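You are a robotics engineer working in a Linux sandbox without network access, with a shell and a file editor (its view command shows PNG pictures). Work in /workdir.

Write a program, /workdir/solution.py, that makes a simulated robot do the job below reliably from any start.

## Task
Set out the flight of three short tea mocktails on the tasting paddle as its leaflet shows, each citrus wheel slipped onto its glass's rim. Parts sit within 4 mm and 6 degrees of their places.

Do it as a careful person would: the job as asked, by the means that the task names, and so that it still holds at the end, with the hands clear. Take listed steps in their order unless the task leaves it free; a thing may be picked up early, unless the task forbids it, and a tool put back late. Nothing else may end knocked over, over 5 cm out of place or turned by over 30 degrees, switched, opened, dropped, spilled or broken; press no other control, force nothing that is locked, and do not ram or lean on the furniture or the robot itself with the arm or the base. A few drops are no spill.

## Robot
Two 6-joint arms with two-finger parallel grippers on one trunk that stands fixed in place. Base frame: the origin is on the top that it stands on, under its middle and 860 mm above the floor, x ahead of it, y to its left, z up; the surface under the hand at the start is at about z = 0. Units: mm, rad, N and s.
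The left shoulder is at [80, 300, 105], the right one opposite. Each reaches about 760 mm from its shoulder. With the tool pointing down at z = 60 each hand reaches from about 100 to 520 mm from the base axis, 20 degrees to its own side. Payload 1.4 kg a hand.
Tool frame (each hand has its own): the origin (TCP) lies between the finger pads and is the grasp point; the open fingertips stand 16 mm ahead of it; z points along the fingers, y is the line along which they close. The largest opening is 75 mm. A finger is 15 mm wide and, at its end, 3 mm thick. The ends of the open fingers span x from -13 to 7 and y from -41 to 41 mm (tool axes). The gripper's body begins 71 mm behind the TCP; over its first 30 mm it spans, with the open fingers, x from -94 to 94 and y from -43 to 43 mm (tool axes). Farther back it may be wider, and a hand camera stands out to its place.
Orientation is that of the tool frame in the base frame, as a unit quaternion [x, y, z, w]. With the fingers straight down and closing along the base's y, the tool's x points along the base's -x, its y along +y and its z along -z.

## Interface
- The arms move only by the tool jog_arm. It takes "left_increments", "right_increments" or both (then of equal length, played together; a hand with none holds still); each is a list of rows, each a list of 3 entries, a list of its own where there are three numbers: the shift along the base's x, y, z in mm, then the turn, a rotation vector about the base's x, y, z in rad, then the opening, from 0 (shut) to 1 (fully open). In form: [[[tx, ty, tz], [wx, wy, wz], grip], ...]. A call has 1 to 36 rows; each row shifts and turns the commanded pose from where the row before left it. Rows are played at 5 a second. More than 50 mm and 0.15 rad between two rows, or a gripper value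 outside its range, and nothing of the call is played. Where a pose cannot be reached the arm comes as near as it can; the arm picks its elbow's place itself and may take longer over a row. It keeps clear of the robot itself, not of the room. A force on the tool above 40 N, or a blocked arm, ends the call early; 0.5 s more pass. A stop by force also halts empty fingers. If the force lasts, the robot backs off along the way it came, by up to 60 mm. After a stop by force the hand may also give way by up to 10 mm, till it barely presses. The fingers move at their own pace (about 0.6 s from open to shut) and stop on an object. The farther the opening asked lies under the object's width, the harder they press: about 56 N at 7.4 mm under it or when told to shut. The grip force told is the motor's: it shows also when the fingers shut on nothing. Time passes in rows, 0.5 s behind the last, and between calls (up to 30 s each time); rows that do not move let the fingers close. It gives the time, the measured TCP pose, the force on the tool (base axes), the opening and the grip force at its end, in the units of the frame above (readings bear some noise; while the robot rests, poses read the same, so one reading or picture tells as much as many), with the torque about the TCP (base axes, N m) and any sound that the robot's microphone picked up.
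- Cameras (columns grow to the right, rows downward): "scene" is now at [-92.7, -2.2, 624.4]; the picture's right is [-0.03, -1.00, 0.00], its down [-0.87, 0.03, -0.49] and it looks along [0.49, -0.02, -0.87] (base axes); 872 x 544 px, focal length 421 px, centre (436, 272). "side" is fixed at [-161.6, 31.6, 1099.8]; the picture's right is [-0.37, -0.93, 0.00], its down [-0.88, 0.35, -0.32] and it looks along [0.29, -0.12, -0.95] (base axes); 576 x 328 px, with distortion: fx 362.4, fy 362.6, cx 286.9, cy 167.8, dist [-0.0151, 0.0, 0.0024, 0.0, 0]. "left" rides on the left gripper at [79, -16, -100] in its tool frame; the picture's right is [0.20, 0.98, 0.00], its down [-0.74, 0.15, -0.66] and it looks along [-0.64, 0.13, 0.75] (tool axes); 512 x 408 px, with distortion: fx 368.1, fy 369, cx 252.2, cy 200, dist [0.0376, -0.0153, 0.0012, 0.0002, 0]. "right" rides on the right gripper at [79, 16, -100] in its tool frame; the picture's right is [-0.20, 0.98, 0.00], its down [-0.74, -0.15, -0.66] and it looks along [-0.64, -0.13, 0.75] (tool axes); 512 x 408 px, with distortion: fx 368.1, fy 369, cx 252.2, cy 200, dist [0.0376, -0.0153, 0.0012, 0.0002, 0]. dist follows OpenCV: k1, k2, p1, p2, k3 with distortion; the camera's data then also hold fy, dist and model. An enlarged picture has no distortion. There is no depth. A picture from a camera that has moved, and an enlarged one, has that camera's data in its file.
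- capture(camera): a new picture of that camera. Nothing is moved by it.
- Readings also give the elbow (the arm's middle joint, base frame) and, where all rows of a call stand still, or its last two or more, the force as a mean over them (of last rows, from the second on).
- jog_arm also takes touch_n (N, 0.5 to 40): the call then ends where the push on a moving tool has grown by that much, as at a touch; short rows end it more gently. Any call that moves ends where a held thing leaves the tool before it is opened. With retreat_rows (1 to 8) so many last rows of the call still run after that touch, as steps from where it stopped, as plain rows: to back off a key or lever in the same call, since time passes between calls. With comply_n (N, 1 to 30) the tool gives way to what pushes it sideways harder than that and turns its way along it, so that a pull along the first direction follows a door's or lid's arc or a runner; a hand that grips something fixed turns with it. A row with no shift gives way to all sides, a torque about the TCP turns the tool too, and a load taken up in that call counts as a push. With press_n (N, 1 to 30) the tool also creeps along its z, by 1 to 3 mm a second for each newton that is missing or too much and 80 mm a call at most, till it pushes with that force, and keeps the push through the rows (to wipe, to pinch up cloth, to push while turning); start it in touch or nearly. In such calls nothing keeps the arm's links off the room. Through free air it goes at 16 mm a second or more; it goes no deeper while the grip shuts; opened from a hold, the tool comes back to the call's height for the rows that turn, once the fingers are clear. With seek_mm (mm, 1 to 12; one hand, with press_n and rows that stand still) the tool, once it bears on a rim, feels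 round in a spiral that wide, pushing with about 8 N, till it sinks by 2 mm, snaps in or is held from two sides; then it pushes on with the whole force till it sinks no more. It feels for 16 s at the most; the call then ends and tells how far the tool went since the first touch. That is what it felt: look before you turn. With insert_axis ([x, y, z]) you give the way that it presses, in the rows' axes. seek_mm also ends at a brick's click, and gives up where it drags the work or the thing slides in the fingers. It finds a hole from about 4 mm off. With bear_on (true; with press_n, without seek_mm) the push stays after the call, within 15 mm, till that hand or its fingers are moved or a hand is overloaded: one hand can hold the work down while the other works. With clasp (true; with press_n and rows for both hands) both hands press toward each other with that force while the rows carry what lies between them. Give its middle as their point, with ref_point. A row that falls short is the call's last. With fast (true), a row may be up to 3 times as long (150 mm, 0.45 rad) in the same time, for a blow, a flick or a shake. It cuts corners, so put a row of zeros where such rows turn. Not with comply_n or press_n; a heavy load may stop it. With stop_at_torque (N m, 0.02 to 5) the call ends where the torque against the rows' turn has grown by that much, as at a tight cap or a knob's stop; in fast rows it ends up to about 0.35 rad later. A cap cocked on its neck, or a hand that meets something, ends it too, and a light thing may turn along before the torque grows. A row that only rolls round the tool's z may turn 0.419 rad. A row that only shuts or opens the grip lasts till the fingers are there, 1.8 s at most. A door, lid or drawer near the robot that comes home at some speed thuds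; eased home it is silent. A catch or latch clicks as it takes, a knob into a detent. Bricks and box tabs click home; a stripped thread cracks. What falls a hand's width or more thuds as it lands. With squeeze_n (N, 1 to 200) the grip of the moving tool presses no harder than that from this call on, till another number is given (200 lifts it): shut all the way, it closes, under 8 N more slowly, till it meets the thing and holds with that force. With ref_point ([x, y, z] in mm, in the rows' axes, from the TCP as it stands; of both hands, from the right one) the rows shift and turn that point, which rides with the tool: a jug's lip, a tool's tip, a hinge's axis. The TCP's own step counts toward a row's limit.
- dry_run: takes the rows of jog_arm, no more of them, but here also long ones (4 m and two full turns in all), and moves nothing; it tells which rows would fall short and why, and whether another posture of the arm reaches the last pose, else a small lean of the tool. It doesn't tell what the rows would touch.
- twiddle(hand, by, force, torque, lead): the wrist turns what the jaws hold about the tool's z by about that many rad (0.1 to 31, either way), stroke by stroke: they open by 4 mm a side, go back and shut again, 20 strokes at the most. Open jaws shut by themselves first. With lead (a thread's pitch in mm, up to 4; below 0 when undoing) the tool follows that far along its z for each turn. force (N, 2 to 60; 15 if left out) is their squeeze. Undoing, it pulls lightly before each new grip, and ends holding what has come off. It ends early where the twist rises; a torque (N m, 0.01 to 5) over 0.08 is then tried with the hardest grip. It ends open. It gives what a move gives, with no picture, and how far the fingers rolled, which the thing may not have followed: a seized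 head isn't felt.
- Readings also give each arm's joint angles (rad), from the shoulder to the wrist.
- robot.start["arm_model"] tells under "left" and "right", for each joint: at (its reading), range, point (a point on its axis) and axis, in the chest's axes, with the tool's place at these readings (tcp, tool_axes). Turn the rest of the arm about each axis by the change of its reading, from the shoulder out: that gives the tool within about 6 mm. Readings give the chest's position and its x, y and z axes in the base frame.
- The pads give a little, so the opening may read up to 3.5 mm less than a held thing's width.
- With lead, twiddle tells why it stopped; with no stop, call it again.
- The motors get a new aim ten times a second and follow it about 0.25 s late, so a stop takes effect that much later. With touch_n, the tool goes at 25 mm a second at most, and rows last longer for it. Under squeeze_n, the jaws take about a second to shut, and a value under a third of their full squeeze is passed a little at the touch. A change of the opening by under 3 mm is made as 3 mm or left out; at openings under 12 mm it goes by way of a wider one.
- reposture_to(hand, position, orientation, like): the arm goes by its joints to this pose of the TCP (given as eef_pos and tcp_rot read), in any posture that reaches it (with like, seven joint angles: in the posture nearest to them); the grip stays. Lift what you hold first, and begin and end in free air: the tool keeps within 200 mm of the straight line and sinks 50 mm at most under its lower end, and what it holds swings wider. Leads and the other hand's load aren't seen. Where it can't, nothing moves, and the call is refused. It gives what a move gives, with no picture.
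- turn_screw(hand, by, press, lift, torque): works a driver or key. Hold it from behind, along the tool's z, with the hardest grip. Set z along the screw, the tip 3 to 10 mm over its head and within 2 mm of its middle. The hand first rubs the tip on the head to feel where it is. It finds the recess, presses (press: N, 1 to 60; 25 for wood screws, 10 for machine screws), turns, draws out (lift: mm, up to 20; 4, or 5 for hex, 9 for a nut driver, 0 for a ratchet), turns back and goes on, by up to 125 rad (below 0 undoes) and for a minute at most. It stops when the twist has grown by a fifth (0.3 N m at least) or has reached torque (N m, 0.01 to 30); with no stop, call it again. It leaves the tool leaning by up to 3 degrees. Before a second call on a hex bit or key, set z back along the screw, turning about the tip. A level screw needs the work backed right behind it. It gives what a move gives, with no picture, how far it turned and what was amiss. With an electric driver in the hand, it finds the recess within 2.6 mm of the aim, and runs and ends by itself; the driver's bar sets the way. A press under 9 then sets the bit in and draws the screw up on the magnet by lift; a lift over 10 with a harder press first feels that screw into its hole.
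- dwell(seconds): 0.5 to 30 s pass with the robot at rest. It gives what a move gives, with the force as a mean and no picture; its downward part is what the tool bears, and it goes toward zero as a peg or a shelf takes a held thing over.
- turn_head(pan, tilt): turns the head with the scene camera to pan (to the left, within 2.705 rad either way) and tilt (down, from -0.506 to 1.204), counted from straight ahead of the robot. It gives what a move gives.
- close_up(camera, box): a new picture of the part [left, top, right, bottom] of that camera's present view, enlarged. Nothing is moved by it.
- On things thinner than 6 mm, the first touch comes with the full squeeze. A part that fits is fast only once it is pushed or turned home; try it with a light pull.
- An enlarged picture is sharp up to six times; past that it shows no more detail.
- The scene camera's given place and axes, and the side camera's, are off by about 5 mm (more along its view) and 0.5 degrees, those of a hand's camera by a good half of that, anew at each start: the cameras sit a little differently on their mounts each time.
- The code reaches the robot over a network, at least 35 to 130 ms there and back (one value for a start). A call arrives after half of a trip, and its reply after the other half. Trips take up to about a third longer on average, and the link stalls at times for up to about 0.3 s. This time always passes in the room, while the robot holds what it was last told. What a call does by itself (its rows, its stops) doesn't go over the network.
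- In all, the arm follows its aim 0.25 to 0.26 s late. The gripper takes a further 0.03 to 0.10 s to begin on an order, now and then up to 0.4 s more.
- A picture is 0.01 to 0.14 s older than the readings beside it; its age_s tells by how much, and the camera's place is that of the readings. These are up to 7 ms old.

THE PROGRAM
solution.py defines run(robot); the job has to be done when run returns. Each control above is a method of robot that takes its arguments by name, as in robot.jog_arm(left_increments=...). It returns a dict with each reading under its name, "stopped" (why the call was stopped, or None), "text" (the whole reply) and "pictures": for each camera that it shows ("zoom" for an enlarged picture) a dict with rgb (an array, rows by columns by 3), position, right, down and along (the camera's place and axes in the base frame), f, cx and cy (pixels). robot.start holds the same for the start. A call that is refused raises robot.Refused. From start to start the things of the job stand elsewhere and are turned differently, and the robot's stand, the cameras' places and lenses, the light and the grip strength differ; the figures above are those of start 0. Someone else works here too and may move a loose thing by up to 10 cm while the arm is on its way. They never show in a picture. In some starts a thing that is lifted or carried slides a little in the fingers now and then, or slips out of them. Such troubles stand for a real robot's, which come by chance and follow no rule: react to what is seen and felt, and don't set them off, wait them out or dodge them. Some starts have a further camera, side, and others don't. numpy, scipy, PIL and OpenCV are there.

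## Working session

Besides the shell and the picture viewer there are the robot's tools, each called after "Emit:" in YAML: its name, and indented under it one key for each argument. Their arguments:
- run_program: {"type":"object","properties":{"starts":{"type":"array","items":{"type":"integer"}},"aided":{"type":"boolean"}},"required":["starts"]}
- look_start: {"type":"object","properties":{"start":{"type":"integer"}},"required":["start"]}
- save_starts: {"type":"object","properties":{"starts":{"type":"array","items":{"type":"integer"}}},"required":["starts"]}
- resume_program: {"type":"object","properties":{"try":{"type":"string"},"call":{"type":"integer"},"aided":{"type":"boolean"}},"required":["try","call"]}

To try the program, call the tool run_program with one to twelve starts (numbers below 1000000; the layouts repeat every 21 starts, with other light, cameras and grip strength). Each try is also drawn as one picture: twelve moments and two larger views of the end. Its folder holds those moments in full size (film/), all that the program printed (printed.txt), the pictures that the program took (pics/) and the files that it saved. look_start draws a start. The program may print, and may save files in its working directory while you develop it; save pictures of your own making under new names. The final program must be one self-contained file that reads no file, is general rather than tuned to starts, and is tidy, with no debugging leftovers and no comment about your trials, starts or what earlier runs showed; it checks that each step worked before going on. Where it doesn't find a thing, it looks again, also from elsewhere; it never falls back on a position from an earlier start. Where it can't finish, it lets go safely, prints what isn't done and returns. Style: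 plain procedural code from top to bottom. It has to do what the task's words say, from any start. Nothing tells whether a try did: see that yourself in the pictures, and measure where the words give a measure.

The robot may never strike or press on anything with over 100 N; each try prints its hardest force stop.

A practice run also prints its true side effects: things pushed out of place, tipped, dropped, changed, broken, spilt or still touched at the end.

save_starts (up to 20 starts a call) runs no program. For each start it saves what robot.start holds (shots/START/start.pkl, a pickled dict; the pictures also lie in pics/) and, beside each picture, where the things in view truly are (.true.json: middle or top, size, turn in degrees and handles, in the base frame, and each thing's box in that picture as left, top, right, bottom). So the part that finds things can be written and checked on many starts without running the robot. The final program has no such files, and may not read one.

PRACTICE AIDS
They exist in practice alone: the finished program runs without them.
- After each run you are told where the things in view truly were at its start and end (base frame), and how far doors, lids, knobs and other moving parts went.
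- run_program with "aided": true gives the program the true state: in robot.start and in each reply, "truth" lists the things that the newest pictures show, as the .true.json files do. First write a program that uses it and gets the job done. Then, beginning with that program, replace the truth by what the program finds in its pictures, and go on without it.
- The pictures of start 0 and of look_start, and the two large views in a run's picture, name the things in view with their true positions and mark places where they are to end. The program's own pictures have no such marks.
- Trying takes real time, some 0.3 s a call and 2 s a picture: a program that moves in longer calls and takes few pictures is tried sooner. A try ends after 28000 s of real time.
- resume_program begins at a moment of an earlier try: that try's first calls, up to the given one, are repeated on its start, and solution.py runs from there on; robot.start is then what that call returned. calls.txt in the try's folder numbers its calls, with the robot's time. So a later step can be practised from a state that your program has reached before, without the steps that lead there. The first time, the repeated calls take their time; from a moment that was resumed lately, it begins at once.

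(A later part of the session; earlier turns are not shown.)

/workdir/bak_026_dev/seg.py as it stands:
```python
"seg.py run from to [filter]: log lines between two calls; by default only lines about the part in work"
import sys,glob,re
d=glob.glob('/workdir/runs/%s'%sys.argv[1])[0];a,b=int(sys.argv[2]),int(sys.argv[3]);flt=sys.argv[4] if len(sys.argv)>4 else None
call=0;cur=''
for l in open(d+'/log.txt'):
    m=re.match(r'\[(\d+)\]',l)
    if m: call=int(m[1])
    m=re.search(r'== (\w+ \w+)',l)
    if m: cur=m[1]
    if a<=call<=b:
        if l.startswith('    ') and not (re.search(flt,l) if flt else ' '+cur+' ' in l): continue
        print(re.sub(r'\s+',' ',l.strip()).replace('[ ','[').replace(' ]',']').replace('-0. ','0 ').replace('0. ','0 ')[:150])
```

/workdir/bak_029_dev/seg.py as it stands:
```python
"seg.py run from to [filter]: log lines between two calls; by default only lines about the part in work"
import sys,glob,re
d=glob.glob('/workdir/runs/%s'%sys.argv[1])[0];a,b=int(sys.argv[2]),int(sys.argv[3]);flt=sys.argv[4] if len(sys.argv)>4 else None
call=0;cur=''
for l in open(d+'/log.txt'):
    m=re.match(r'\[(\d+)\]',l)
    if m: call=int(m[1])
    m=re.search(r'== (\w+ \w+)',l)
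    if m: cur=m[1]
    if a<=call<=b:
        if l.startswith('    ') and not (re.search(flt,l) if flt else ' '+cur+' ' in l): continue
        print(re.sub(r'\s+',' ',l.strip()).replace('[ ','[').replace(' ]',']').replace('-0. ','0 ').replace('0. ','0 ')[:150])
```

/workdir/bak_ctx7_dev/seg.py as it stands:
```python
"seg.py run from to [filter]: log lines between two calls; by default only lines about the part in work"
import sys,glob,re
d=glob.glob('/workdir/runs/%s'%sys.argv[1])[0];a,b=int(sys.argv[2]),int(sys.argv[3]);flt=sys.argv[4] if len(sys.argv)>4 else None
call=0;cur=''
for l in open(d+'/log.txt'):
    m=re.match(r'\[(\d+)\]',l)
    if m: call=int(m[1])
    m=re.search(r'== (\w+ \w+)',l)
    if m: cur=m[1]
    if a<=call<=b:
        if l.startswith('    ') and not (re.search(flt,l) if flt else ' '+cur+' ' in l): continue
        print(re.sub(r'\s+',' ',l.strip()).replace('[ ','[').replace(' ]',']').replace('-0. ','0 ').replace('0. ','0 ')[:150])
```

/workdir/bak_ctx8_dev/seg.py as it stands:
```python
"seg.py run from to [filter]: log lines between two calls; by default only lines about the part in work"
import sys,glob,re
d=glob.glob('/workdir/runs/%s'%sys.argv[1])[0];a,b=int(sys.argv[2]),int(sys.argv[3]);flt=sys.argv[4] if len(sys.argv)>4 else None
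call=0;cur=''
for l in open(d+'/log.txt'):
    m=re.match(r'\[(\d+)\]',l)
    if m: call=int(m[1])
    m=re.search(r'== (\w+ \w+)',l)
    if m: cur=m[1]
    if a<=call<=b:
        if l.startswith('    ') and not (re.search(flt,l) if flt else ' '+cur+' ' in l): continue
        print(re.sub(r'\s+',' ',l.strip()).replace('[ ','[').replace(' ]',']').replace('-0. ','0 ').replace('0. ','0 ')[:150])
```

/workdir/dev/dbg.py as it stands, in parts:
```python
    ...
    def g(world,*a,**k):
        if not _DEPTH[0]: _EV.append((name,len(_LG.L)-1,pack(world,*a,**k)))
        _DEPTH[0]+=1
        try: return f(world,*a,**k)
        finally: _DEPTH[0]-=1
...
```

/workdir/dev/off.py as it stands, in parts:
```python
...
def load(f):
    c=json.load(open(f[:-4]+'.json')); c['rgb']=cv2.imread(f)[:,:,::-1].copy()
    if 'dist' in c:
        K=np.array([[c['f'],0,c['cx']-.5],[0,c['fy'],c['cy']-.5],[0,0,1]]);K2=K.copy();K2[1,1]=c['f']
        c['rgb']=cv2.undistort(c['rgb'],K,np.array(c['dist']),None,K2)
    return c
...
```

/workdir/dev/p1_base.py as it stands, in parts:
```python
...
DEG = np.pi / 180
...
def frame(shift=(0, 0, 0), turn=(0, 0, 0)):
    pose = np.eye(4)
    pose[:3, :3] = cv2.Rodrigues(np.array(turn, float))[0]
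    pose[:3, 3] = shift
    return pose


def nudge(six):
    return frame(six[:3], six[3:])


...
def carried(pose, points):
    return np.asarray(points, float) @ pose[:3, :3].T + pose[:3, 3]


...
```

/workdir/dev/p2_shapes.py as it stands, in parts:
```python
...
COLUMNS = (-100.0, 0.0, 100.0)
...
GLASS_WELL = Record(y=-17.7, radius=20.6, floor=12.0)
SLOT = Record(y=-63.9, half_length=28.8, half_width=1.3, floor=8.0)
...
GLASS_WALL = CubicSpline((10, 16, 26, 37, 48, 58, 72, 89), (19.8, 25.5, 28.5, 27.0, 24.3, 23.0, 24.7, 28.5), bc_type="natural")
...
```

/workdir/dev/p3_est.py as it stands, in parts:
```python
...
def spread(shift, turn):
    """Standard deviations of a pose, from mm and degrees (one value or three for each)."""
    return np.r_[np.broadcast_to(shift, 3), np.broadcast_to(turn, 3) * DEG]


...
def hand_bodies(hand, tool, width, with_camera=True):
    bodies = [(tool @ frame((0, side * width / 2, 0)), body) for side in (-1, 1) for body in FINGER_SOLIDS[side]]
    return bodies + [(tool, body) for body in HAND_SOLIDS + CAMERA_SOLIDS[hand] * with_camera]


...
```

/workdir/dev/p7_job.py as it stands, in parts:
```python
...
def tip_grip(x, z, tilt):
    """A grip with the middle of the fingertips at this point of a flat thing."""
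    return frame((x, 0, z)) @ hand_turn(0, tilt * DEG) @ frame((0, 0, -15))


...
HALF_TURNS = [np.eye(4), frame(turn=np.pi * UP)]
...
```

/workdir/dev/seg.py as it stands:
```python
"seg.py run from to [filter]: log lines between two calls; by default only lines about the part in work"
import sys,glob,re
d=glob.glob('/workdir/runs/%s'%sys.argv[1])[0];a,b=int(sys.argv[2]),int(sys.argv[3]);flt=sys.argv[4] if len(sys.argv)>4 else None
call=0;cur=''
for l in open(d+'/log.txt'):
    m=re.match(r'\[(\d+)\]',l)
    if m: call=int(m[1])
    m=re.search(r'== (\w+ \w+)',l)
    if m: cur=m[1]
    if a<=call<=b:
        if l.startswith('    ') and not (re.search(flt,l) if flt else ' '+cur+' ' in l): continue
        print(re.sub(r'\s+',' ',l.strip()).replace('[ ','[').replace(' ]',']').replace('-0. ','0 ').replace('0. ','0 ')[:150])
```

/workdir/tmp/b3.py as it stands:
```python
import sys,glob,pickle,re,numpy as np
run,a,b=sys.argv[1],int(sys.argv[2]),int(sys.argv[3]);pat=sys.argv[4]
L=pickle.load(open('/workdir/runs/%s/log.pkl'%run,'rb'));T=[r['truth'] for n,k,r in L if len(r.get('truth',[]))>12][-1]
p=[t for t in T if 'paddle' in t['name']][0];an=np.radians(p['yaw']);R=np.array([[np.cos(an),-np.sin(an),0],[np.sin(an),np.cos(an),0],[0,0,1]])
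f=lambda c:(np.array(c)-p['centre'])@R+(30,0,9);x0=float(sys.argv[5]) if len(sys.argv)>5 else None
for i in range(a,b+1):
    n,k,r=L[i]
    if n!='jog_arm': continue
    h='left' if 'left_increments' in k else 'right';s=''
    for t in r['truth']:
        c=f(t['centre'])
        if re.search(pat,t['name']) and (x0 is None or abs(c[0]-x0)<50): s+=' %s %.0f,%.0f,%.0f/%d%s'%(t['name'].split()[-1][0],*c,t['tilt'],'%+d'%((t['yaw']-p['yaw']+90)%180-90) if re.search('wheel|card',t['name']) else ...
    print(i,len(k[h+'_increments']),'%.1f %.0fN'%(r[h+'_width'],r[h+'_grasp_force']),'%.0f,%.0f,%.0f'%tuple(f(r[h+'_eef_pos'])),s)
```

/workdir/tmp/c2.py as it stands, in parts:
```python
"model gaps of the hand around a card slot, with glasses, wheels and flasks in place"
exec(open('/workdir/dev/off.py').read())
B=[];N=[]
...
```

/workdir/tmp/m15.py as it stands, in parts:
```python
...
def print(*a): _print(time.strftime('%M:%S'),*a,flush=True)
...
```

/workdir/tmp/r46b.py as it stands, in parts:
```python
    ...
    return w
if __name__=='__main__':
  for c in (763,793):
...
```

```bash
cd /workdir && export OMP_NUM_THREADS=1 OPENBLAS_NUM_THREADS=1; cat tmp/w2.py; python tmp/w2.py 028 029 | cut -c1-250
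```

```text
import sys,glob,pickle,re,numpy as np
for d in sorted(sum([glob.glob('/workdir/runs/%s*'%a) for a in sys.argv[1:]],[])):
    L=pickle.load(open(d+'/log.pkl','rb'));txt=open(d+'/log.txt').read();out=[]
    for a,name in re.findall(r'\[(\d+)\]\s+release (\w+ wheel)',txt):
        a=int(a);rows=[];gt=[]
        for i in range(a-22,a+1):
            if L[i][0]!='jog_arm': continue
            T=L[i][2]['truth'];w=[t for t in T if t['name']==name];G=[t for t in T if t['name'].endswith('glass')]
            if not w or not G: continue
            w=w[0];g=min(G,key=lambda g:np.linalg.norm(np.subtract(g['centre'],w['centre'])));v=np.subtract(w['centre'],g['centre']);r=np.hypot(*v[:2]);z=v[2]+45
            if r>45 or z>112: continue
            rows.append((r-(27+(z-86.4)*np.tan(np.radians(13))),w['tilt'],z));gt.append(g['tilt'])
        if len(rows)>2:
            R=np.array(rows);o=R[:,0].mean();t=R[:,1].mean();out.append('%+.1f m%+.1f l%d g%d'%(o,o-16*np.radians(t-13),round(t),max(gt)))
    print(d[-11:],' | '.join(out))
028_start52 -0.8 m-1.0 l14 g0 | +0.1 m+0.0 l13 g0 | -1.4 m-1.4 l13 g0
028_start53 +0.0 m+0.3 l12 g0 | -0.7 m-0.5 l12 g0 | -0.7 m-0.5 l12 g0
028_start54 -0.1 m-0.1 l13 g0 | -1.0 m-0.9 l12 g0 | -0.1 m-0.0 l13 g0
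028_start55 -0.9 m-0.6 l12 g0 | -0.1 m+0.0 l13 g0 | -0.4 m-0.4 l13 g0
028_start56 -0.1 m-0.4 l14 g0 | +0.7 m+0.7 l13 g0 | -0.4 m-0.4 l13 g0
028_start57 +0.7 m+0.7 l13 g0 | -0.5 m-0.5 l13 g0 | -1.2 m-1.2 l13 g0
028_start58 -0.0 m-0.0 l13 g0 | -0.1 m-0.1 l13 g0 | -1.0 m-1.0 l13 g0
028_start59 -0.4 m-0.3 l13 g0 | -0.8 m-0.8 l13 g0 | -0.3 m-0.2 l13 g0
028_start60 +1.4 m+0.9 l15 g0 | -0.8 m-0.8 l13 g0 | -0.5 m-0.5 l13 g0
028_start61 -0.3 m-0.3 l13 g0 | -0.4 m-0.4 l13 g0 | -0.7 m-0.7 l13 g0
028_start63 -0.9 m-0.6 l12 g0 | -0.7 m-0.7 l13 g0 | -0.7 m-0.7 l13 g0
028_start67 +0.7 m+0.8 l13 g1 | -0.5 m-0.3 l12 g0 | -0.5 m-0.4 l12 g0
029_start68 -0.7 m-0.5 l12 g0 | -1.1 m-1.1 l13 g0 | -0.6 m-0.6 l13 g0
029_start69 -0.0 m-0.1 l13 g0 | -0.2 m-0.2 l13 g0 | -0.2 m-0.2 l13 g0
029_start70 +0.1 m+0.3 l12 g1 | -0.1 m-0.1 l13 g0 | -1.0 m-1.0 l13 g0
029_start71 -0.3 m+0.0 l12 g0 | -0.4 m-0.4 l13 g0 | +0.3 m+0.3 l13 g0
029_start74 -0.2 m+0.0 l12 g1 | -0.2 m-0.0 l12 g0 | -0.4 m-0.1 l12 g0
029_start75 -0.9 m-0.9 l13 g0 | -0.6 m-0.3 l12 g0 | -0.1 m-0.1 l13 g0
029_start76 +0.8 m+1.2 l12 g1 | -0.8 m-0.5 l12 g0 | -0.8 m-0.8 l13 g0
029_start77 -1.0 m-1.2 l14 g0 | -0.4 m-0.4 l13 g0 | -0.1 m-0.1 l13 g0
029_start78 +0.5 m+0.7 l12 g0 | -0.7 m-0.7 l13 g0 | -0.2 m-0.2 l13 g0
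029_start81 +0.4 m+0.4 l13 g0 | -0.9 m-0.9 l13 g0 | -0.4 m-0.4 l13 g0
029_start82 -0.3 m-0.5 l14 g0 | -0.4 m-0.4 l13 g0 | -0.6 m-0.3 l12 g0
029_start88 +0.7 m+0.7 l13 g1 | -0.9 m-0.8 l13 g0 | -0.9 m-0.9 l13 g0
```

```bash
cd /workdir && export OMP_NUM_THREADS=1 OPENBLAS_NUM_THREADS=1; cat > tmp/w3.py <<'E'
import sys,glob,pickle,re,numpy as np
from collections import defaultdict
S=defaultdict(list)
for d in sorted(sum([glob.glob('/workdir/runs/%s*'%a) for a in sys.argv[1:]],[])):
    L=pickle.load(open(d+'/log.pkl','rb'));txt=open(d+'/log.txt').read();out=[]
    p=[t for t in [r['truth'] for n,k,r in L if len(r.get('truth',[]))>12][-1] if 'paddle' in t['name']][0];an=np.radians(p['yaw']);R=np.array([[np.cos(an),-np.sin(an),0],[np.sin(an),np.cos(an),0],[0,0,1]])
    for a,name,v in re.findall(r'\[(\d+)\]\s+release (\w+ wheel) \[([^\]]*)\]',txt):
        a=int(a);rows=[];gt=[];v=[float(x) for x in v.split()]
        tl=re.findall(r'== %s \d (\w+) \S+ tilt (\d+)'%name,txt)[-1]
        for i in range(a-24,a+8):
            if L[i][0]!='jog_arm': continue
            T=L[i][2]['truth'];w=[t for t in T if t['name']==name];G=[t for t in T if t['name'].endswith('glass')]
            if not w or not G: continue
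            w=w[0];g=min(G,key=lambda g:np.linalg.norm(np.subtract(g['centre'],w['centre'])));u=np.subtract(w['centre'],g['centre'])@R;r=np.hypot(*u[:2]);z=u[2]+45
            yaw=(w['yaw']-p['yaw']+90)%180-90
            if r>45 or z>112: continue
            if i<a: rows.append((r-(27+(z-86.4)*np.tan(np.radians(13))),u[1],w['tilt'],yaw,z));gt.append(g['tilt'])
            else: end=(r-27,u[1],w['tilt'],yaw)
        if len(rows)>2:
            A=np.array(rows);m=A[-4:].mean(0);S[name].append((m[0]-v[0],m[1]-v[1],v[0],v[1],A[:,0].std(),m[0],end[0]))
            out.append('%s%s e%+.1f,%+.1f t%+.1f,%+.1f y%+.0f z%.0f>%+.0f,%+.0f%s'%(name[:2],tl[1],v[0],v[1],m[0],m[1],m[3],A[-1,4]-86.4,end[1],end[3],' G' if max(gt) else ''))
    print(d[-11:-8],d[-2:],' | '.join(out))
np.set_printoptions(precision=2,suppress=True)
for k,v in S.items(): print(k,'bias r,t; est r,t; jitter; true r; seat',np.mean(v,0),np.std(v,0))
E
python tmp/w3.py 028 029
```

```text
028 52 or10 e-0.8,+0.8 t-0.5,-0.5 y+0 z8>-0,-1 | le10 e-0.6,-0.4 t-0.3,-0.0 y+0 z6>-0,+1 | li10 e-1.8,-0.2 t-1.5,-0.5 y+1 z7>-1,-3
028 53 or34 e-0.5,-0.6 t+0.8,-0.8 y+1 z7>-1,+1 | le10 e+0.4,+0.3 t-0.8,-0.5 y+1 z7>-0,+2 | li10 e-1.2,-0.2 t-1.1,-0.7 y+0 z7>-0,+0
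028 54 or0 e-0.5,+1.6 t-0.6,+1.3 y-1 z7>+1,+1 | le0 e-1.1,+1.4 t-1.4,+0.5 y-1 z7>+0,+0 | li10 e+0.0,+0.4 t+0.2,-0.3 y+0 z7>+0,+2
028 55 or0 e-0.6,+0.1 t-1.0,-0.5 y+0 z8>-1,-1 | le0 e-0.4,-0.2 t-0.1,+0.0 y+0 z7>+0,+0 | li10 e-0.4,+0.3 t-0.4,-0.0 y+0 z7>+0,-1
028 56 li15 e-0.2,-0.2 t+0.2,-0.5 y+1 z6>+0,-1 | le10 e+0.1,+0.1 t+1.1,+0.7 y+0 z7>+0,-2 | or10 e-0.1,+0.1 t-0.1,+1.6 y+0 z7>+1,+1
028 57 or15 e-0.3,-0.3 t+0.4,+0.5 y+0 z7>+1,+3 | le10 e-1.0,+1.0 t-0.4,+0.8 y+1 z7>+1,+1 | li10 e-1.3,+0.7 t-1.4,-0.7 y+1 z7>-0,+0
028 58 or10 e-0.6,+0.4 t-0.4,-0.3 y-1 z6>+0,-2 | le10 e-0.7,-0.4 t-0.1,+0.3 y+0 z6>-1,-1 | li10 e-1.7,-0.3 t-1.3,-0.8 y+1 z7>-1,+1
028 59 or0 e-0.1,+0.1 t-0.5,-0.5 y+0 z5>+0,-1 | le10 e-0.5,+0.5 t-0.8,+0.0 y+0 z6>+0,+1 | li10 e-1.5,+1.1 t-0.5,+0.8 y+0 z6>+1,+1
028 60 or15 e+0.2,+1.7 t+1.4,+2.1 y+0 z7>+2,+2 | le10 e-1.4,-0.2 t-0.9,+0.2 y+1 z7>-0,+1 | li10 e-0.3,-0.6 t-0.4,+0.0 y+1 z7>-0,-1
028 61 or34 e-1.5,-0.9 t-0.6,-1.8 y+0 z7>-3,-1 | le10 e-1.3,+1.4 t-0.3,+0.8 y+0 z7>+1,+0 | li10 e-0.1,+0.9 t-1.2,+0.5 y+0 z6>+0,+0
028 63 or10 e+0.4,-1.7 t-1.1,-1.8 y+0 z5>-2,-1 | le15 e-0.3,-0.0 t-0.8,-0.3 y+0 z7>-1,+0 | li10 e-0.0,-1.1 t-0.2,-1.5 y+0 z8>-1,-2
028 67 or13 e-0.3,-1.3 t+0.8,+0.8 y+0 z7>+1,+3 G | le10 e-0.9,-0.2 t-0.3,+0.5 y+0 z6>-0,+0 | li10 e-0.3,-0.1 t-0.5,-0.2 y+0 z9>-1,+0
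029 68 or20 e-1.0,+0.3 t-0.8,+0.8 y+1 z10>+1,+2 | le10 e-1.2,+0.2 t-0.9,+0.3 y+0 z11>+0,+1 | li10 e+0.2,-0.0 t-0.8,-0.2 y+1 z11>-1,+0
029 69 or10 e+0.4,-0.0 t+0.2,-0.6 y+0 z11>-1,+1 | le0 e-0.8,+0.4 t-0.5,-1.2 y-1 z11>-2,+0 | li10 e-0.2,-1.4 t-0.3,-1.2 y+0 z11>-2,-2
029 70 or20 e+0.2,+0.8 t+0.8,+0.6 y+1 z9>+1,+1 G | le0 e+0.4,+0.1 t+0.1,+0.4 y-1 z11>-0,-4 | li10 e-1.0,-0.4 t-1.3,-0.0 y+0 z11>+1,+1
029 71 or0 e-0.9,-0.2 t-0.3,-0.5 y+0 z11>-1,-3 | le10 e-1.1,-0.0 t-1.1,-0.7 y-1 z11>-1,+0 | li10 e+0.0,+0.5 t+0.5,+0.3 y+0 z10>+0,-2
029 74 or34 e+0.7,-0.2 t+0.1,-0.0 y+0 z8>-0,+3 G | le10 e-0.3,-0.9 t-0.1,+0.5 y+1 z10>-0,+2 | li10 e-1.0,+0.0 t-0.4,+0.5 y+0 z11>+1,+1
029 75 or10 e-0.4,-0.1 t-1.4,+0.0 y+0 z10>+0,+1 | le0 e-1.1,-0.1 t-0.4,-1.0 y-0 z9>+0,+0 | li10 e+0.3,+0.1 t+0.1,-0.3 y+0 z10>+0,+2
029 76 or0 e-0.1,+1.4 t+0.4,+0.8 y+1 z10>+1,+0 G | le0 e-0.4,+0.2 t-0.5,-0.5 y+0 z11>-1,+1 | li10 e-0.2,-0.4 t-0.8,-1.0 y+0 z10>-1,-3
029 77 li15 e-1.2,+0.2 t-1.2,+0.2 y+1 z10>+0,+0 | le10 e-0.4,-0.2 t-0.3,-0.4 y+0 z10>+0,-2 | or10 e-0.9,-0.9 t+0.1,-0.4 y+0 z10>-1,-2
029 78 or15 e-0.5,+0.9 t+0.3,+2.4 y+0 z12>+3,+4 | le10 e-0.4,+0.6 t-0.8,+0.7 y+1 z11>+2,+0 | li10 e-0.1,+0.1 t-0.6,-0.0 y+1 z10>-0,-2
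029 81 or15 e+0.2,+0.2 t+0.6,+0.6 y+0 z9>+1,+3 | le10 e-0.5,+0.4 t-1.0,+0.0 y+0 z11>-0,+1 | li10 e-0.6,+0.8 t-0.1,-0.2 y+1 z11>+1,+0
029 82 or34 e-1.1,+0.5 t-0.0,-2.2 y+0 z10>-2,-1 | le10 e-0.0,+0.7 t-0.3,+0.3 y+0 z12>+0,-3 | li10 e-1.0,+0.5 t-0.6,-1.0 y+0 z10>-1,+0
029 88 or13 e-0.3,-0.4 t+0.7,+1.9 y+1 z10>+2,+0 G | le10 e-0.7,-0.0 t-1.0,+0.3 y+1 z9>-0,+1 | li0 e-0.5,+0.4 t-0.8,-1.9 y+0 z13>-2,-3
orange wheel bias r,t; est r,t; jitter; true r; seat [ 0.33  0.05 -0.35  0.1   0.54 -0.02  0.66] [0.7  1.07 0.53 0.84 0.12 0.68 0.49]
lemon wheel bias r,t; est r,t; jitter; true r; seat [ 0.1  -0.13 -0.59  0.2   0.58 -0.49  0.37] [0.53 0.65 0.49 0.54 0.19 0.51 0.43]
lime wheel bias r,t; est r,t; jitter; true r; seat [-0.01 -0.41 -0.59  0.05  0.51 -0.6   0.46] [0.48 0.64 0.61 0.58 0.11 0.54 0.48]
```

```bash
cd /workdir && export OMP_NUM_THREADS=1 OPENBLAS_NUM_THREADS=1; cat > tmp/w4.py <<'E'
"per-step mouth offsets of the wheel's slit against glass tilt"
import sys,glob,pickle,re,numpy as np
rows=[]
for d in sorted(sum([glob.glob('/workdir/runs/%s*'%a) for a in sys.argv[1:]],[])):
    try: L=pickle.load(open(d+'/log.pkl','rb'));txt=open(d+'/log.txt').read()
    except Exception: continue
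    TT=[r['truth'] for n,k,r in L if len(r.get('truth',[]))>12]
    if not TT: continue
    for a,name in re.findall(r'\[(\d+)\]\s+release (\w+ wheel)',txt):
        a=int(a);g0=None;b0=None;seq=[]
        for i in range(a-30,a):
            if L[i][0]!='jog_arm': continue
            T=L[i][2]['truth'];w=[t for t in T if t['name']==name];G=[t for t in T if t['name'].endswith('glass')]
            if not w or not G: continue
            w=w[0];g=min(G,key=lambda g:np.linalg.norm(np.subtract(g['centre'],w['centre'])))
            if np.linalg.norm(np.subtract(g['centre'],w['centre'])[:2])>45: continue
            if g0 is None: g0=np.array(g['centre'],float)
            v=np.subtract(w['centre'],g0);r=np.hypot(*v[:2]);z=v[2]+45
            B=[t for t in T if 'ball' in t['name'] and np.linalg.norm(np.subtract(t['centre'],g0)[:2])<20]
            b=np.subtract(B[0]['centre'],g0)[:2]@unit if 0 else (np.subtract(B[0]['centre'],g0)[:2]@v[:2]/r if B else 0)
            if b0 is None: b0=b
            if z<112: seq.append((r-(27+(z-86.4)*np.tan(np.radians(13))),w['tilt'],z,g['tilt'],b-b0))
        if len(seq)>2:
            A=np.array(seq);hit=np.flatnonzero((A[:,3]>0)|(abs(A[:,4])>2.5));k=hit[0]+1 if len(hit) else len(A)
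            m=A[max(0,k-4):k].mean(0);rows.append((m[0]-12*np.radians(m[1]-13),m[0],m[1],A[k-1,2],len(hit)>0,A[-1,4],d[-11:]+name[:2]))
rows.sort()
print(len(rows));print('no touch:',' '.join('%+.1f'%r[0] for r in rows if not r[4]))
for r in rows:
    if r[4]: print('touch m%+.1f o%+.1f l%.0f z%.0f ball %+.0f'%(r[0],r[1],r[2],r[3],r[5]),r[6])
E
python tmp/w4.py 01[5-9] 02
```

```text
197
no touch: -2.1 -1.9 -1.9 -1.9 -1.8 -1.8 -1.8 -1.7 -1.7 -1.7 -1.6 -1.5 -1.5 -1.5 -1.5 -1.4 -1.4 -1.4 -1.4 -1.4 -1.4 -1.3 -1.3 -1.3 -1.3 -1.2 -1.2 -1.2 -1.2 -1.2 -1.1 -1.1 -1.1 -1.1 -1.1 -1.1 -1.1 -1.0 -1.0 -1.0 -1.0 -1.0 -1.0 -1.0 -1.0 -1.0 -0.9 -0.9 -0.9 -0.9 -0.9 -0.9 -0.9 -0.9 -0.9 -0.8 -0.8 -0.8 -0.8 -0.8 -0.8 -0.8 -0.8 -0.8 -0.8 -0.8 -0.8 -0.8 -0.8 -0.7 -0.7 -0.7 -0.7 -0.7 -0.7 -0.7 -0.7 -0.6 -0.6 -0.6 -0.6 -0.6 -0.6 -0.5 -0.5 -0.5 -0.5 -0.5 -0.5 -0.5 -0.5 -0.5 -0.5 -0.5 -0.5 -0.5 -0.5 -0.4 -0.4 -0.4 -0.4 -0.4 -0.4 -0.4 -0.4 -0.4 -0.4 -0.4 -0.3 -0.3 -0.3 -0.3 -0.3 -0.3 -0.3 -0.3 -0.3 -0.3 -0.3 -0.2 -0.2 -0.2 -0.2 -0.2 -0.2 -0.1 -0.1 -0.1 -0.1 -0.1 -0.1 -0.1 -0.1 -0.1 -0.1 -0.0 -0.0 -0.0 -0.0 +0.0 +0.0 +0.0 +0.0 +0.1 +0.1 +0.1 +0.1 +0.2 +0.2 +0.2 +0.2 +0.3 +0.3 +0.3 +0.3 +0.3 +0.4 +0.4 +0.4 +0.4 +0.5 +0.5 +0.5 +0.5 +0.5 +0.6 +0.6 +0.6 +0.7 +0.7 +0.7 +0.8 +0.9 +1.0 +1.0 +1.0 +1.1 +1.1 +40.1 +40.7 +41.2 +41.5
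touch m-1.5 o-0.0 l20 z100 ball -10 027_start45or
touch m-0.3 o-0.4 l12 z100 ball +10 029_start70or
touch m+0.2 o+0.1 l12 z94 ball +3 029_start74or
touch m+0.7 o+0.1 l10 z101 ball +10 /022_start8or
touch m+0.7 o+0.5 l12 z98 ball +10 /022_start2or
touch m+0.8 o+0.6 l12 z99 ball +10 /022_start6or
touch m+0.9 o+0.9 l13 z102 ball +11 029_start88or
touch m+0.9 o+0.7 l12 z99 ball +10 029_start76or
touch m+1.0 o+1.0 l13 z94 ball +9 028_start67or
touch m+1.1 o+1.3 l14 z88 ball +3 /022_start7or
touch m+1.5 o+1.7 l14 z102 ball +9 /022_start7li
touch m+1.5 o+0.9 l10 z106 ball +1 /022_start9li
touch m+1.6 o+1.6 l13 z97 ball +9 /022_start0or
touch m+32.7 o+33.3 l16 z111 ball -3 /023_start1or
touch m+39.0 o+38.6 l11 z111 ball +1 /022_start8le
```

```bash
cd /workdir && export OMP_NUM_THREADS=1 OPENBLAS_NUM_THREADS=1; python tmp/b3.py 029_start78 1098 1112 'yellow name|glass|ball' 0 | cut -c1-200; python dev/seg.py 029_start78 1050 1110 '==|release|glide|shut|r yellow' | cut -c1-160;  python tmp/b3.py 029_start74 1134 1147 'yellow name|glass|ball' 0 | cut -c1-200; python dev/seg.py 029_start74 1085 1145 '==|release|shut' | cut -c1-160; for s in 68 69 70 71 75 76 77 81 82 88; do grep -E "== yellow card|release yellow card" runs/029_start$s/log.txt | tr '\n' ' ' | cut -c1-200; echo; done
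```

```text
1098 1 0.9 35N 14,-69,74  b -0,-19,39/22 g -0,-19,57/0 c 1,-65,37/1+0
1099 1 0.9 35N 13,-69,74  b -0,-19,39/22 g -0,-19,57/0 c 1,-65,36/1+0
1100 1 0.9 36N 13,-69,73  b -0,-19,39/22 g -0,-19,57/0 c -0,-64,36/1+0
1101 1 0.9 35N 14,-69,70  b -0,-19,39/22 g -0,-19,57/0 c 1,-65,33/1+0
1102 1 0.9 35N 14,-69,69  b -0,-19,39/22 g -0,-19,57/0 c 1,-65,32/1+0
1103 1 0.9 35N 14,-69,67  b -0,-19,39/22 g -0,-19,57/0 c 1,-65,30/1+0
1104 1 0.9 35N 14,-69,66  b -0,-19,39/22 g -0,-19,57/0 c 1,-65,29/1+0
1107 3 5.7 0N 14,-68,65  b -0,-19,39/21 g -0,-18,57/1 c 1,-65,28/0+0
1108 1 5.7 0N 14,-66,67  b -0,-18,39/20 g -0,-18,57/1 c 1,-65,28/0+0
1109 1 5.7 0N 15,-66,70  b 1,-10,39/32 g -0,-18,57/0 c 1,-65,28/0+0
1110 1 5.7 0N 16,-67,73  b 1,-10,39/32 g -0,-19,57/0 c 1,-65,28/0+0
1111 1 5.7 0N 19,-68,77  b 1,-10,39/32 g -0,-19,57/0 c 1,-65,28/0+0
1112 1 5.7 0N 21,-68,79  b 1,-10,39/32 g -0,-19,57/0 c 1,-65,28/0+0
[1050] sits green card True [-0.3 -0.2 0.1 0 -0.2 -0.3]
[1050] == yellow card 1 right 13.5 tilt 27 t None
[1052] travel right [427.6 -48.5 149.2] miss [-1.5 0.6 4.2]
r yellow card 0.27/57 [1.2 -3. -0.1 0 0 -1.7] err [-2.8 -7.1 0.] tilt 0/0.0
[1055] travel right [437.9 -39.7 91.7] miss [-1.4 -2. -2.7]
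r yellow card 0.50/43 [-0.1 0.6 -0.1 0.2 0 0.3] err [-1.7 -4.6 0.] tilt 0/0.0
[1063] glide -0.7 0.2 in 7
r yellow card 0.56/42 [0.1 0 -0.6 0 -0.1 0.3] err [-1.7 -4.6 0.] tilt 0/0.0
[1069] glide -0.0 0.5 in 5
[1070] shut 0.9 35.5
[1076] glide -0.4 0.4 in 6
r yellow card 0.61/43 [-0.2 0.5 0.1 0.3 0.1 -0.6] err [-1.9 -4.5 -0.1] tilt 1/0.4
[1080] travel right [231.3 67.9 84.3] miss [-4.1 -2.9 1.7]
r yellow card 0.80/43 [0.1 0 0.1 0.2 0.4 0.5] err [0.1 -4.8 -1.6] tilt 1/1.0
r yellow card 0.67/45 [0.1 0 0 0 0.1 0.1] err [0 -4.6 -1.3] tilt 1/1.0
[1092] glide 0.1 0.6 in 9
r yellow card 0.65/45 [0 0 0 0 0 0.] err [-1. -3.7 -2.2] tilt 1/1.1
[1104] glide -0.3 0.1 in 10
r yellow card 0.52/20 [0 -0.1 0.1 -0.1 0.1 0.1] err [-1. -4.2 -1.2] tilt 1/1.0
[1106] release yellow card [0.3 0.3 0.1 1. -0.1 0.6] grip [20.8 -0.1 34.8]
1134 1 0.8 51N 27,-66,72  g -0,-18,57/0 c -0,-64,41/1+0 b -0,-18,39/20
1135 1 0.8 51N 28,-67,70  g -0,-18,57/0 c 1,-65,38/1+0 b -0,-18,39/20
1136 1 0.8 51N 27,-67,68  g -0,-18,57/0 c 1,-65,37/1+0 b -0,-18,39/20
1137 1 0.8 51N 28,-66,66  g -0,-18,57/0 c 1,-65,35/1+0 b -0,-18,39/20
1138 1 0.8 51N 28,-67,64  g -0,-18,57/0 c 1,-65,34/1+0 b -0,-18,39/20
1139 1 0.8 51N 28,-68,63  g -0,-18,57/0 c 1,-65,32/1+0 b -0,-18,39/20
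1140 1 0.8 51N 28,-67,62  g -0,-18,57/0 c 1,-65,31/1+0 b -0,-18,39/20
1141 1 0.8 50N 28,-67,60  g -0,-18,57/0 c 2,-65,29/1+0 b -0,-18,39/20
1144 3 5.7 0N 27,-67,60  g -0,-18,57/0 c 2,-65,28/0+0 b 1,-15,39/14
1145 1 5.7 0N 27,-66,62  g -0,-18,57/0 c 2,-65,28/0+0 b 1,-15,39/14
1146 1 5.7 0N 28,-66,64  g -0,-18,57/0 c 2,-65,28/0+0 b 1,-15,39/14
1147 1 5.7 0N 30,-67,68  g -0,-18,57/0 c 2,-65,28/0+0 b 1,-15,39/14
[1086] travel right [429.5 -57.9 146.9] miss [-0.6 2.5 2.5]
[1089] travel right [435.5 -54.3 92.2] miss [-1.9 -1.5 -2.5]
[1098] glide 0.0 0.7 in 8
[1104] glide -0.0 0.9 in 5
[1105] shut 0.8 50.8
[1110] glide 0.8 0.6 in 5
[1114] travel right [243.8 74.3 88.2] miss [-3.3 -3.8 4.7]
[1130] glide -0.5 0.5 in 13
[1141] glide 0.3 0.2 in 9
[1143] release yellow card [0.7 0 0.5 0.5 0.3 0.1] grip [21.8 -0.1 33.3]
[1179] == yellow card 1 left 16.0 tilt 27 t None [1237]   release yellow card [ 0.2 -0.2  0.7  1.5  0.  -0.1] grip [-21.5  -0.1  34.2] 

[1117] == yellow card 1 right 13.4 tilt 27 t None [1177]   release yellow card [ 0.2  0.5  0.3  1.6  0.8 -0. ] grip [21.7 -0.  34.5] 

[1648] == yellow card 1 right 11.7 tilt 27 t None [1722]   release yellow card [-0.8  0.2  0.7  0.9  1.7 -0.1] grip [20.4 -0.3 34.2] 

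[1019] == yellow card 1 right 13.8 tilt 27 t None [1076]   release yellow card [ 0.2  0.7 -0.4  1.5 -0.7 -0.3] grip [20.5 -0.1 35.7] 

[1072] == yellow card 1 right 12.7 tilt 27 t None [1137]   release yellow card [ 0.2  0.7 -1.6  1.6 -0.1  0.1] grip [22.7 -0.1 36.8] 

[1049] == yellow card 1 right 13.6 tilt 27 t None [1106]   release yellow card [ 0.7 -0.3  0.9  1.   0.5  0.2] grip [22.3 -0.2 34.4] 

[1028] == yellow card 1 right 18.4 tilt 10 t None [1084]   release yellow card [ 0.4 -0.5  0.1  1.6  1.2 -0.2] grip [-24.6   0.2  36.1] 

[1040] == yellow card 1 right 14.7 tilt 31 t None [1107]   release yellow card [-0.5 -0.1  0.9  1.3  0.4  0.2] grip [22.9 -0.2 34.7] 

[1100] == yellow card 1 right 12.9 tilt 27 t None [1158]   release yellow card [ 0.3  0.8 -0.1  1.4 -0.7 -0.2] grip [21.1 -0.3 33.2] 

[1052] == yellow card 1 right 13.7 tilt 31 t None [1116]   release yellow card [-0.2  0.5  0.2  0.9 -0.  -0.1] grip [21.  -0.2 34.9] 
```

```bash
cd /workdir && export OMP_NUM_THREADS=1 OPENBLAS_NUM_THREADS=1; cat > tmp/c5.py <<'E'
"model gaps at real card releases against touches"
exec(open('/workdir/dev/off.py').read())
import re
rows=[]
def fine(body):
    return body
th=np.linspace(0,2*np.pi,240)
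def glass_pts(x):
    return np.vstack([np.c_[x+r*np.cos(th),GLASS_WELL.y+r*np.sin(th),np.full(len(th),12+z)] for z in list(range(12,90,3))+[90] for r in [float(GLASS_WALL(z))+.15]])
GP=[glass_pts(x) for x in COLUMNS]
def gap(tool,width,k):
    best=(99,)
    for i,(pose,b) in enumerate(hand_bodies('right',tool,width,False)):
        q=carried(inv(pose),GP[k]);d=(q@b.planes[:,:3].T+b.planes[:,3]).max(1);j=d.argmin()
        if d[j]<best[0]: best=(d[j],i,GP[k][j,2]-12,q[j])
    return best
if __name__=='__main__':
  for d in sorted(glob.glob('/workdir/runs/02[2-9]_*')):
    try: L=pickle.load(open(d+'/log.pkl','rb'));txt=open(d+'/log.txt').read()
    except Exception: continue
    TT=[r['truth'] for n,k,r in L if len(r.get('truth',[]))>12]
    if not TT: continue
    for m in re.finditer(r'\[(\d+)\]\s+release (\w+) card \[([^\]]*)\] grip \[([^\]]*)\]',txt):
        a=int(m[1]);six=np.array(m[3].split(),float)*spread(1,1);tip=np.array(m[4].split(),float)
        col,hand,tilt=re.findall(r'== %s card (\d) (\w+) \S+ tilt (\d+)'%m[2],txt[:m.start()])[-1];col=int(col);tilt=int(tilt)
        if norm(six[:3])>6: continue
        grip=(HALF_TURNS[1] if tip[0]>0 else np.eye(4))@tip_grip(-abs(tip[0]),tip[2],tilt)
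        tool=frame((COLUMNS[col],SLOT.y,8))@nudge(six)@grip
        J=[i for i in range(a-10,min(a+9,len(L))) if L[i][0]=='jog_arm'];w=[L[i][2][hand+'_width'] for i in J if i>a][0]
        G=[gap(tool,w,k) for k in range(3)];k=int(np.argmin([g[0] for g in G]))
        gt=max(t['tilt'] for i in J for t in L[i][2]['truth'] if t['name'].endswith('glass'))
        B0=[t['centre'] for t in L[J[0]][2]['truth'] if 'ball' in t['name']];B1=[t['centre'] for t in L[J[-1]][2]['truth'] if 'ball' in t['name']]
        mv=max([x for b in B1 for x in [min([norm(np.subtract(b,c)) for c in B0]+[99])] if x<25]+[0])
        rows.append((G[k][0],'%s c%d t%d w%.0f lean%+.1f g%d:%.1f body%d z%.0f at%s%s'%(d[-11:],col,tilt,w,six[3]/DEG,k,G[k][0],G[k][1],G[k][2],G[k][3].round(0),' TOUCH%d/%.0f'%(gt,mv) if gt or mv>1.9 else '')))
  rows.sort()
  for g,s in rows:
    if g<3.2 or 'TOUCH' in s: print(s)
  print(len(rows))
E
python tmp/c5.py
```

```text
Traceback (most recent call last):
  File "/workdir/tmp/c5.py", line 24, in <module>
    a=int(m[1]);six=np.array(m[3].split(),float)*spread(1,1);tip=np.array(m[4].split(),float)
                    ~~~~~~~~~~~~~~~~~~~~~~~~~~~~^~~~~~~~~~~~
ValueError: operands could not be broadcast together with shapes (3,) (6,) 
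```

```bash
cd /workdir && export OMP_NUM_THREADS=1 OPENBLAS_NUM_THREADS=1; sed -i 's/        a=int(m\[1\]);six=/        if len(m[3].split())!=6: continue\n        a=int(m[1]);six=/' tmp/c5.py; python tmp/c5.py
```

```text
023_start14 c0 t10 w6 lean+1.3 g0:-2.2 body2 z90 at[-30. -16. -41.]
028_start67 c1 t34 w5 lean+1.3 g2:-1.9 body6 z90 at[  5. -37. -66.]
/023_start1 c1 t27 w6 lean-0.4 g1:-1.7 body2 z90 at[-38. -15. -36.] TOUCH1/9
023_start14 c1 t10 w7 lean+1.8 g1:-1.4 body5 z90 at[-32.  17. -41.]
023_start28 c2 t20 w7 lean+0.9 g2:-1.2 body5 z90 at[-38.  16. -37.] TOUCH1/9
029_start71 c0 t27 w6 lean-1.8 g0:-0.6 body1 z90 at[-39. -12. -27.]
023_start19 c2 t20 w6 lean+1.1 g2:0.0 body5 z90 at[-39.  16. -34.]
029_start77 c1 t10 w6 lean+1.6 g1:0.2 body5 z90 at[-30.  18. -38.]
023_start17 c2 t34 w7 lean-0.3 g2:0.4 body1 z90 at[-45. -14. -30.]
023_start14 c1 t20 w6 lean+1.6 g1:0.4 body5 z90 at[-39.  17. -36.]
029_start77 c0 t10 w6 lean+3.1 g0:0.4 body2 z90 at[-31. -19. -41.]
023_start28 c1 t27 w7 lean+1.1 g1:0.7 body2 z90 at[-41. -16. -33.]
023_start15 c1 t27 w6 lean+1.1 g1:0.7 body2 z90 at[-43. -17. -33.] TOUCH1/9
023_start17 c1 t27 w6 lean+0.8 g1:0.9 body2 z90 at[-41. -17. -33.]
029_start82 c2 t10 w7 lean+2.8 g2:1.0 body5 z90 at[-32.  18. -38.]
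028_start55 c1 t27 w6 lean+0.2 g1:1.2 body1 z90 at[-40. -15. -29.] TOUCH1/10
029_start82 c1 t27 w6 lean+1.4 g1:1.2 body2 z90 at[-39. -17. -33.] TOUCH0/3
023_start19 c1 t27 w6 lean+1.1 g1:1.2 body2 z90 at[-39. -17. -33.]
023_start29 c1 t27 w6 lean+1.1 g1:1.2 body1 z90 at[-40. -16. -32.]
028_start61 c2 t10 w5 lean+2.8 g2:1.2 body5 z90 at[-33.  20. -40.]
027_start49 c2 t20 w6 lean+1.8 g2:1.3 body4 z90 at[-38.  18. -35.]
029_start74 c1 t27 w6 lean+0.5 g1:1.3 body1 z90 at[-42. -16. -31.] TOUCH0/3
023_start29 c0 t27 w7 lean+1.2 g0:1.4 body1 z90 at[-40. -16. -32.]
023_start16 c1 t27 w6 lean+1.2 g1:1.5 body1 z90 at[-42. -16. -32.]
028_start57 c1 t27 w6 lean+1.8 g1:1.5 body2 z90 at[-42. -17. -33.]
028_start56 c0 t10 w6 lean+3.5 g0:1.5 body2 z90 at[-29. -19. -38.]
027_start44 c1 t27 w6 lean+0.9 g1:1.5 body1 z90 at[-39. -16. -31.]
026_start39 c2 t20 w7 lean+1.9 g2:1.6 body4 z90 at[-37.  18. -34.]
026_start34 c1 t27 w6 lean+1.5 g1:1.6 body1 z90 at[-42. -18. -34.]
023_start13 c1 t27 w6 lean+1.3 g1:1.7 body2 z90 at[-40. -17. -32.]
026_start35 c0 t10 w6 lean+3.2 g0:1.7 body2 z90 at[-32. -19. -37.]
023_start12 c1 t27 w6 lean+1.5 g1:1.7 body2 z90 at[-40. -17. -32.]
029_start78 c1 t27 w6 lean+1.0 g1:1.8 body1 z90 at[-39. -16. -31.] TOUCH1/10
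023_start13 c2 t34 w6 lean+0.1 g2:1.9 body1 z90 at[-44. -16. -29.]
023_start18 c2 t20 w5 lean+2.4 g2:2.0 body4 z90 at[-41.  19. -36.]
023_start18 c1 t34 w6 lean+0.7 g2:2.0 body6 z90 at[  9. -47. -64.]
026_start40 c1 t27 w6 lean+1.5 g1:2.1 body2 z90 at[-41. -17. -32.]
029_start81 c2 t20 w6 lean+2.3 g2:2.1 body4 z90 at[-37.  19. -34.]
029_start70 c1 t27 w6 lean+0.9 g1:2.2 body1 z90 at[-41. -17. -30.]
027_start47 c2 t20 w6 lean+2.2 g2:2.2 body4 z90 at[-36.  19. -34.]
029_start71 c1 t27 w6 lean+1.5 g1:2.4 body2 z90 at[-36. -18. -32.]
027_start49 c1 t27 w6 lean+2.1 g1:2.5 body2 z90 at[-40. -18. -32.]
023_start15 c2 t41 w7 lean-0.2 g2:2.5 body1 z90 at[-54. -16. -28.]
026_start36 c1 t27 w7 lean+1.9 g1:2.5 body2 z90 at[-41. -18. -32.]
023_start16 c2 t34 w6 lean-0.0 g2:2.5 body1 z90 at[-45. -15. -27.]
028_start56 c1 t10 w6 lean+3.6 g1:2.6 body4 z90 at[-34.  20. -37.]
/023_start1 c2 t34 w6 lean+0.5 g2:2.6 body1 z90 at[-45. -16. -29.]
029_start88 c2 t20 w6 lean+2.1 g2:2.7 body5 z90 at[-39.  18. -32.]
029_start69 c1 t27 w6 lean+1.6 g1:2.7 body1 z90 at[-41. -17. -30.] TOUCH1/0
028_start60 c2 t20 w6 lean+2.2 g2:2.7 body4 z90 at[-38.  19. -33.]
023_start11 c1 t27 w6 lean+2.5 g1:2.8 body1 z90 at[-42. -19. -34.]
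026_start38 c1 t27 w6 lean+2.5 g1:2.9 body2 z90 at[-39. -18. -31.]
028_start60 c1 t27 w6 lean+1.6 g1:2.9 body5 z90 at[-40.  18. -31.]
028_start52 c1 t27 w6 lean+0.9 g1:2.9 body1 z90 at[-39. -17. -29.]
028_start58 c1 t27 w6 lean+2.4 g1:2.9 body2 z90 at[-38. -18. -31.]
026_start33 c1 t27 w6 lean+1.4 g1:2.9 body2 z90 at[-40. -18. -31.]
029_start88 c1 t31 w6 lean+0.9 g1:3.0 body1 z90 at[-42. -16. -28.]
028_start53 c1 t27 w6 lean+2.8 g1:3.0 body2 z90 at[-42. -18. -32.]
029_start68 c1 t27 w6 lean+1.5 g1:3.1 body5 z90 at[-39.  18. -31.]
027_start42 c1 t27 w6 lean+1.9 g1:3.1 body2 z90 at[-39. -18. -31.]
029_start75 c1 t27 w6 lean+1.6 g1:3.1 body2 z90 at[-38. -18. -31.]
026_start35 c1 t34 w6 lean+1.9 g2:3.2 body6 z90 at[ 10. -41. -61.]
029_start76 c1 t27 w6 lean+1.0 g1:3.2 body1 z90 at[-42. -17. -29.]
027_start47 c1 t20 w6 lean+2.4 g1:3.2 body5 z90 at[-36.  19. -32.]
166
```

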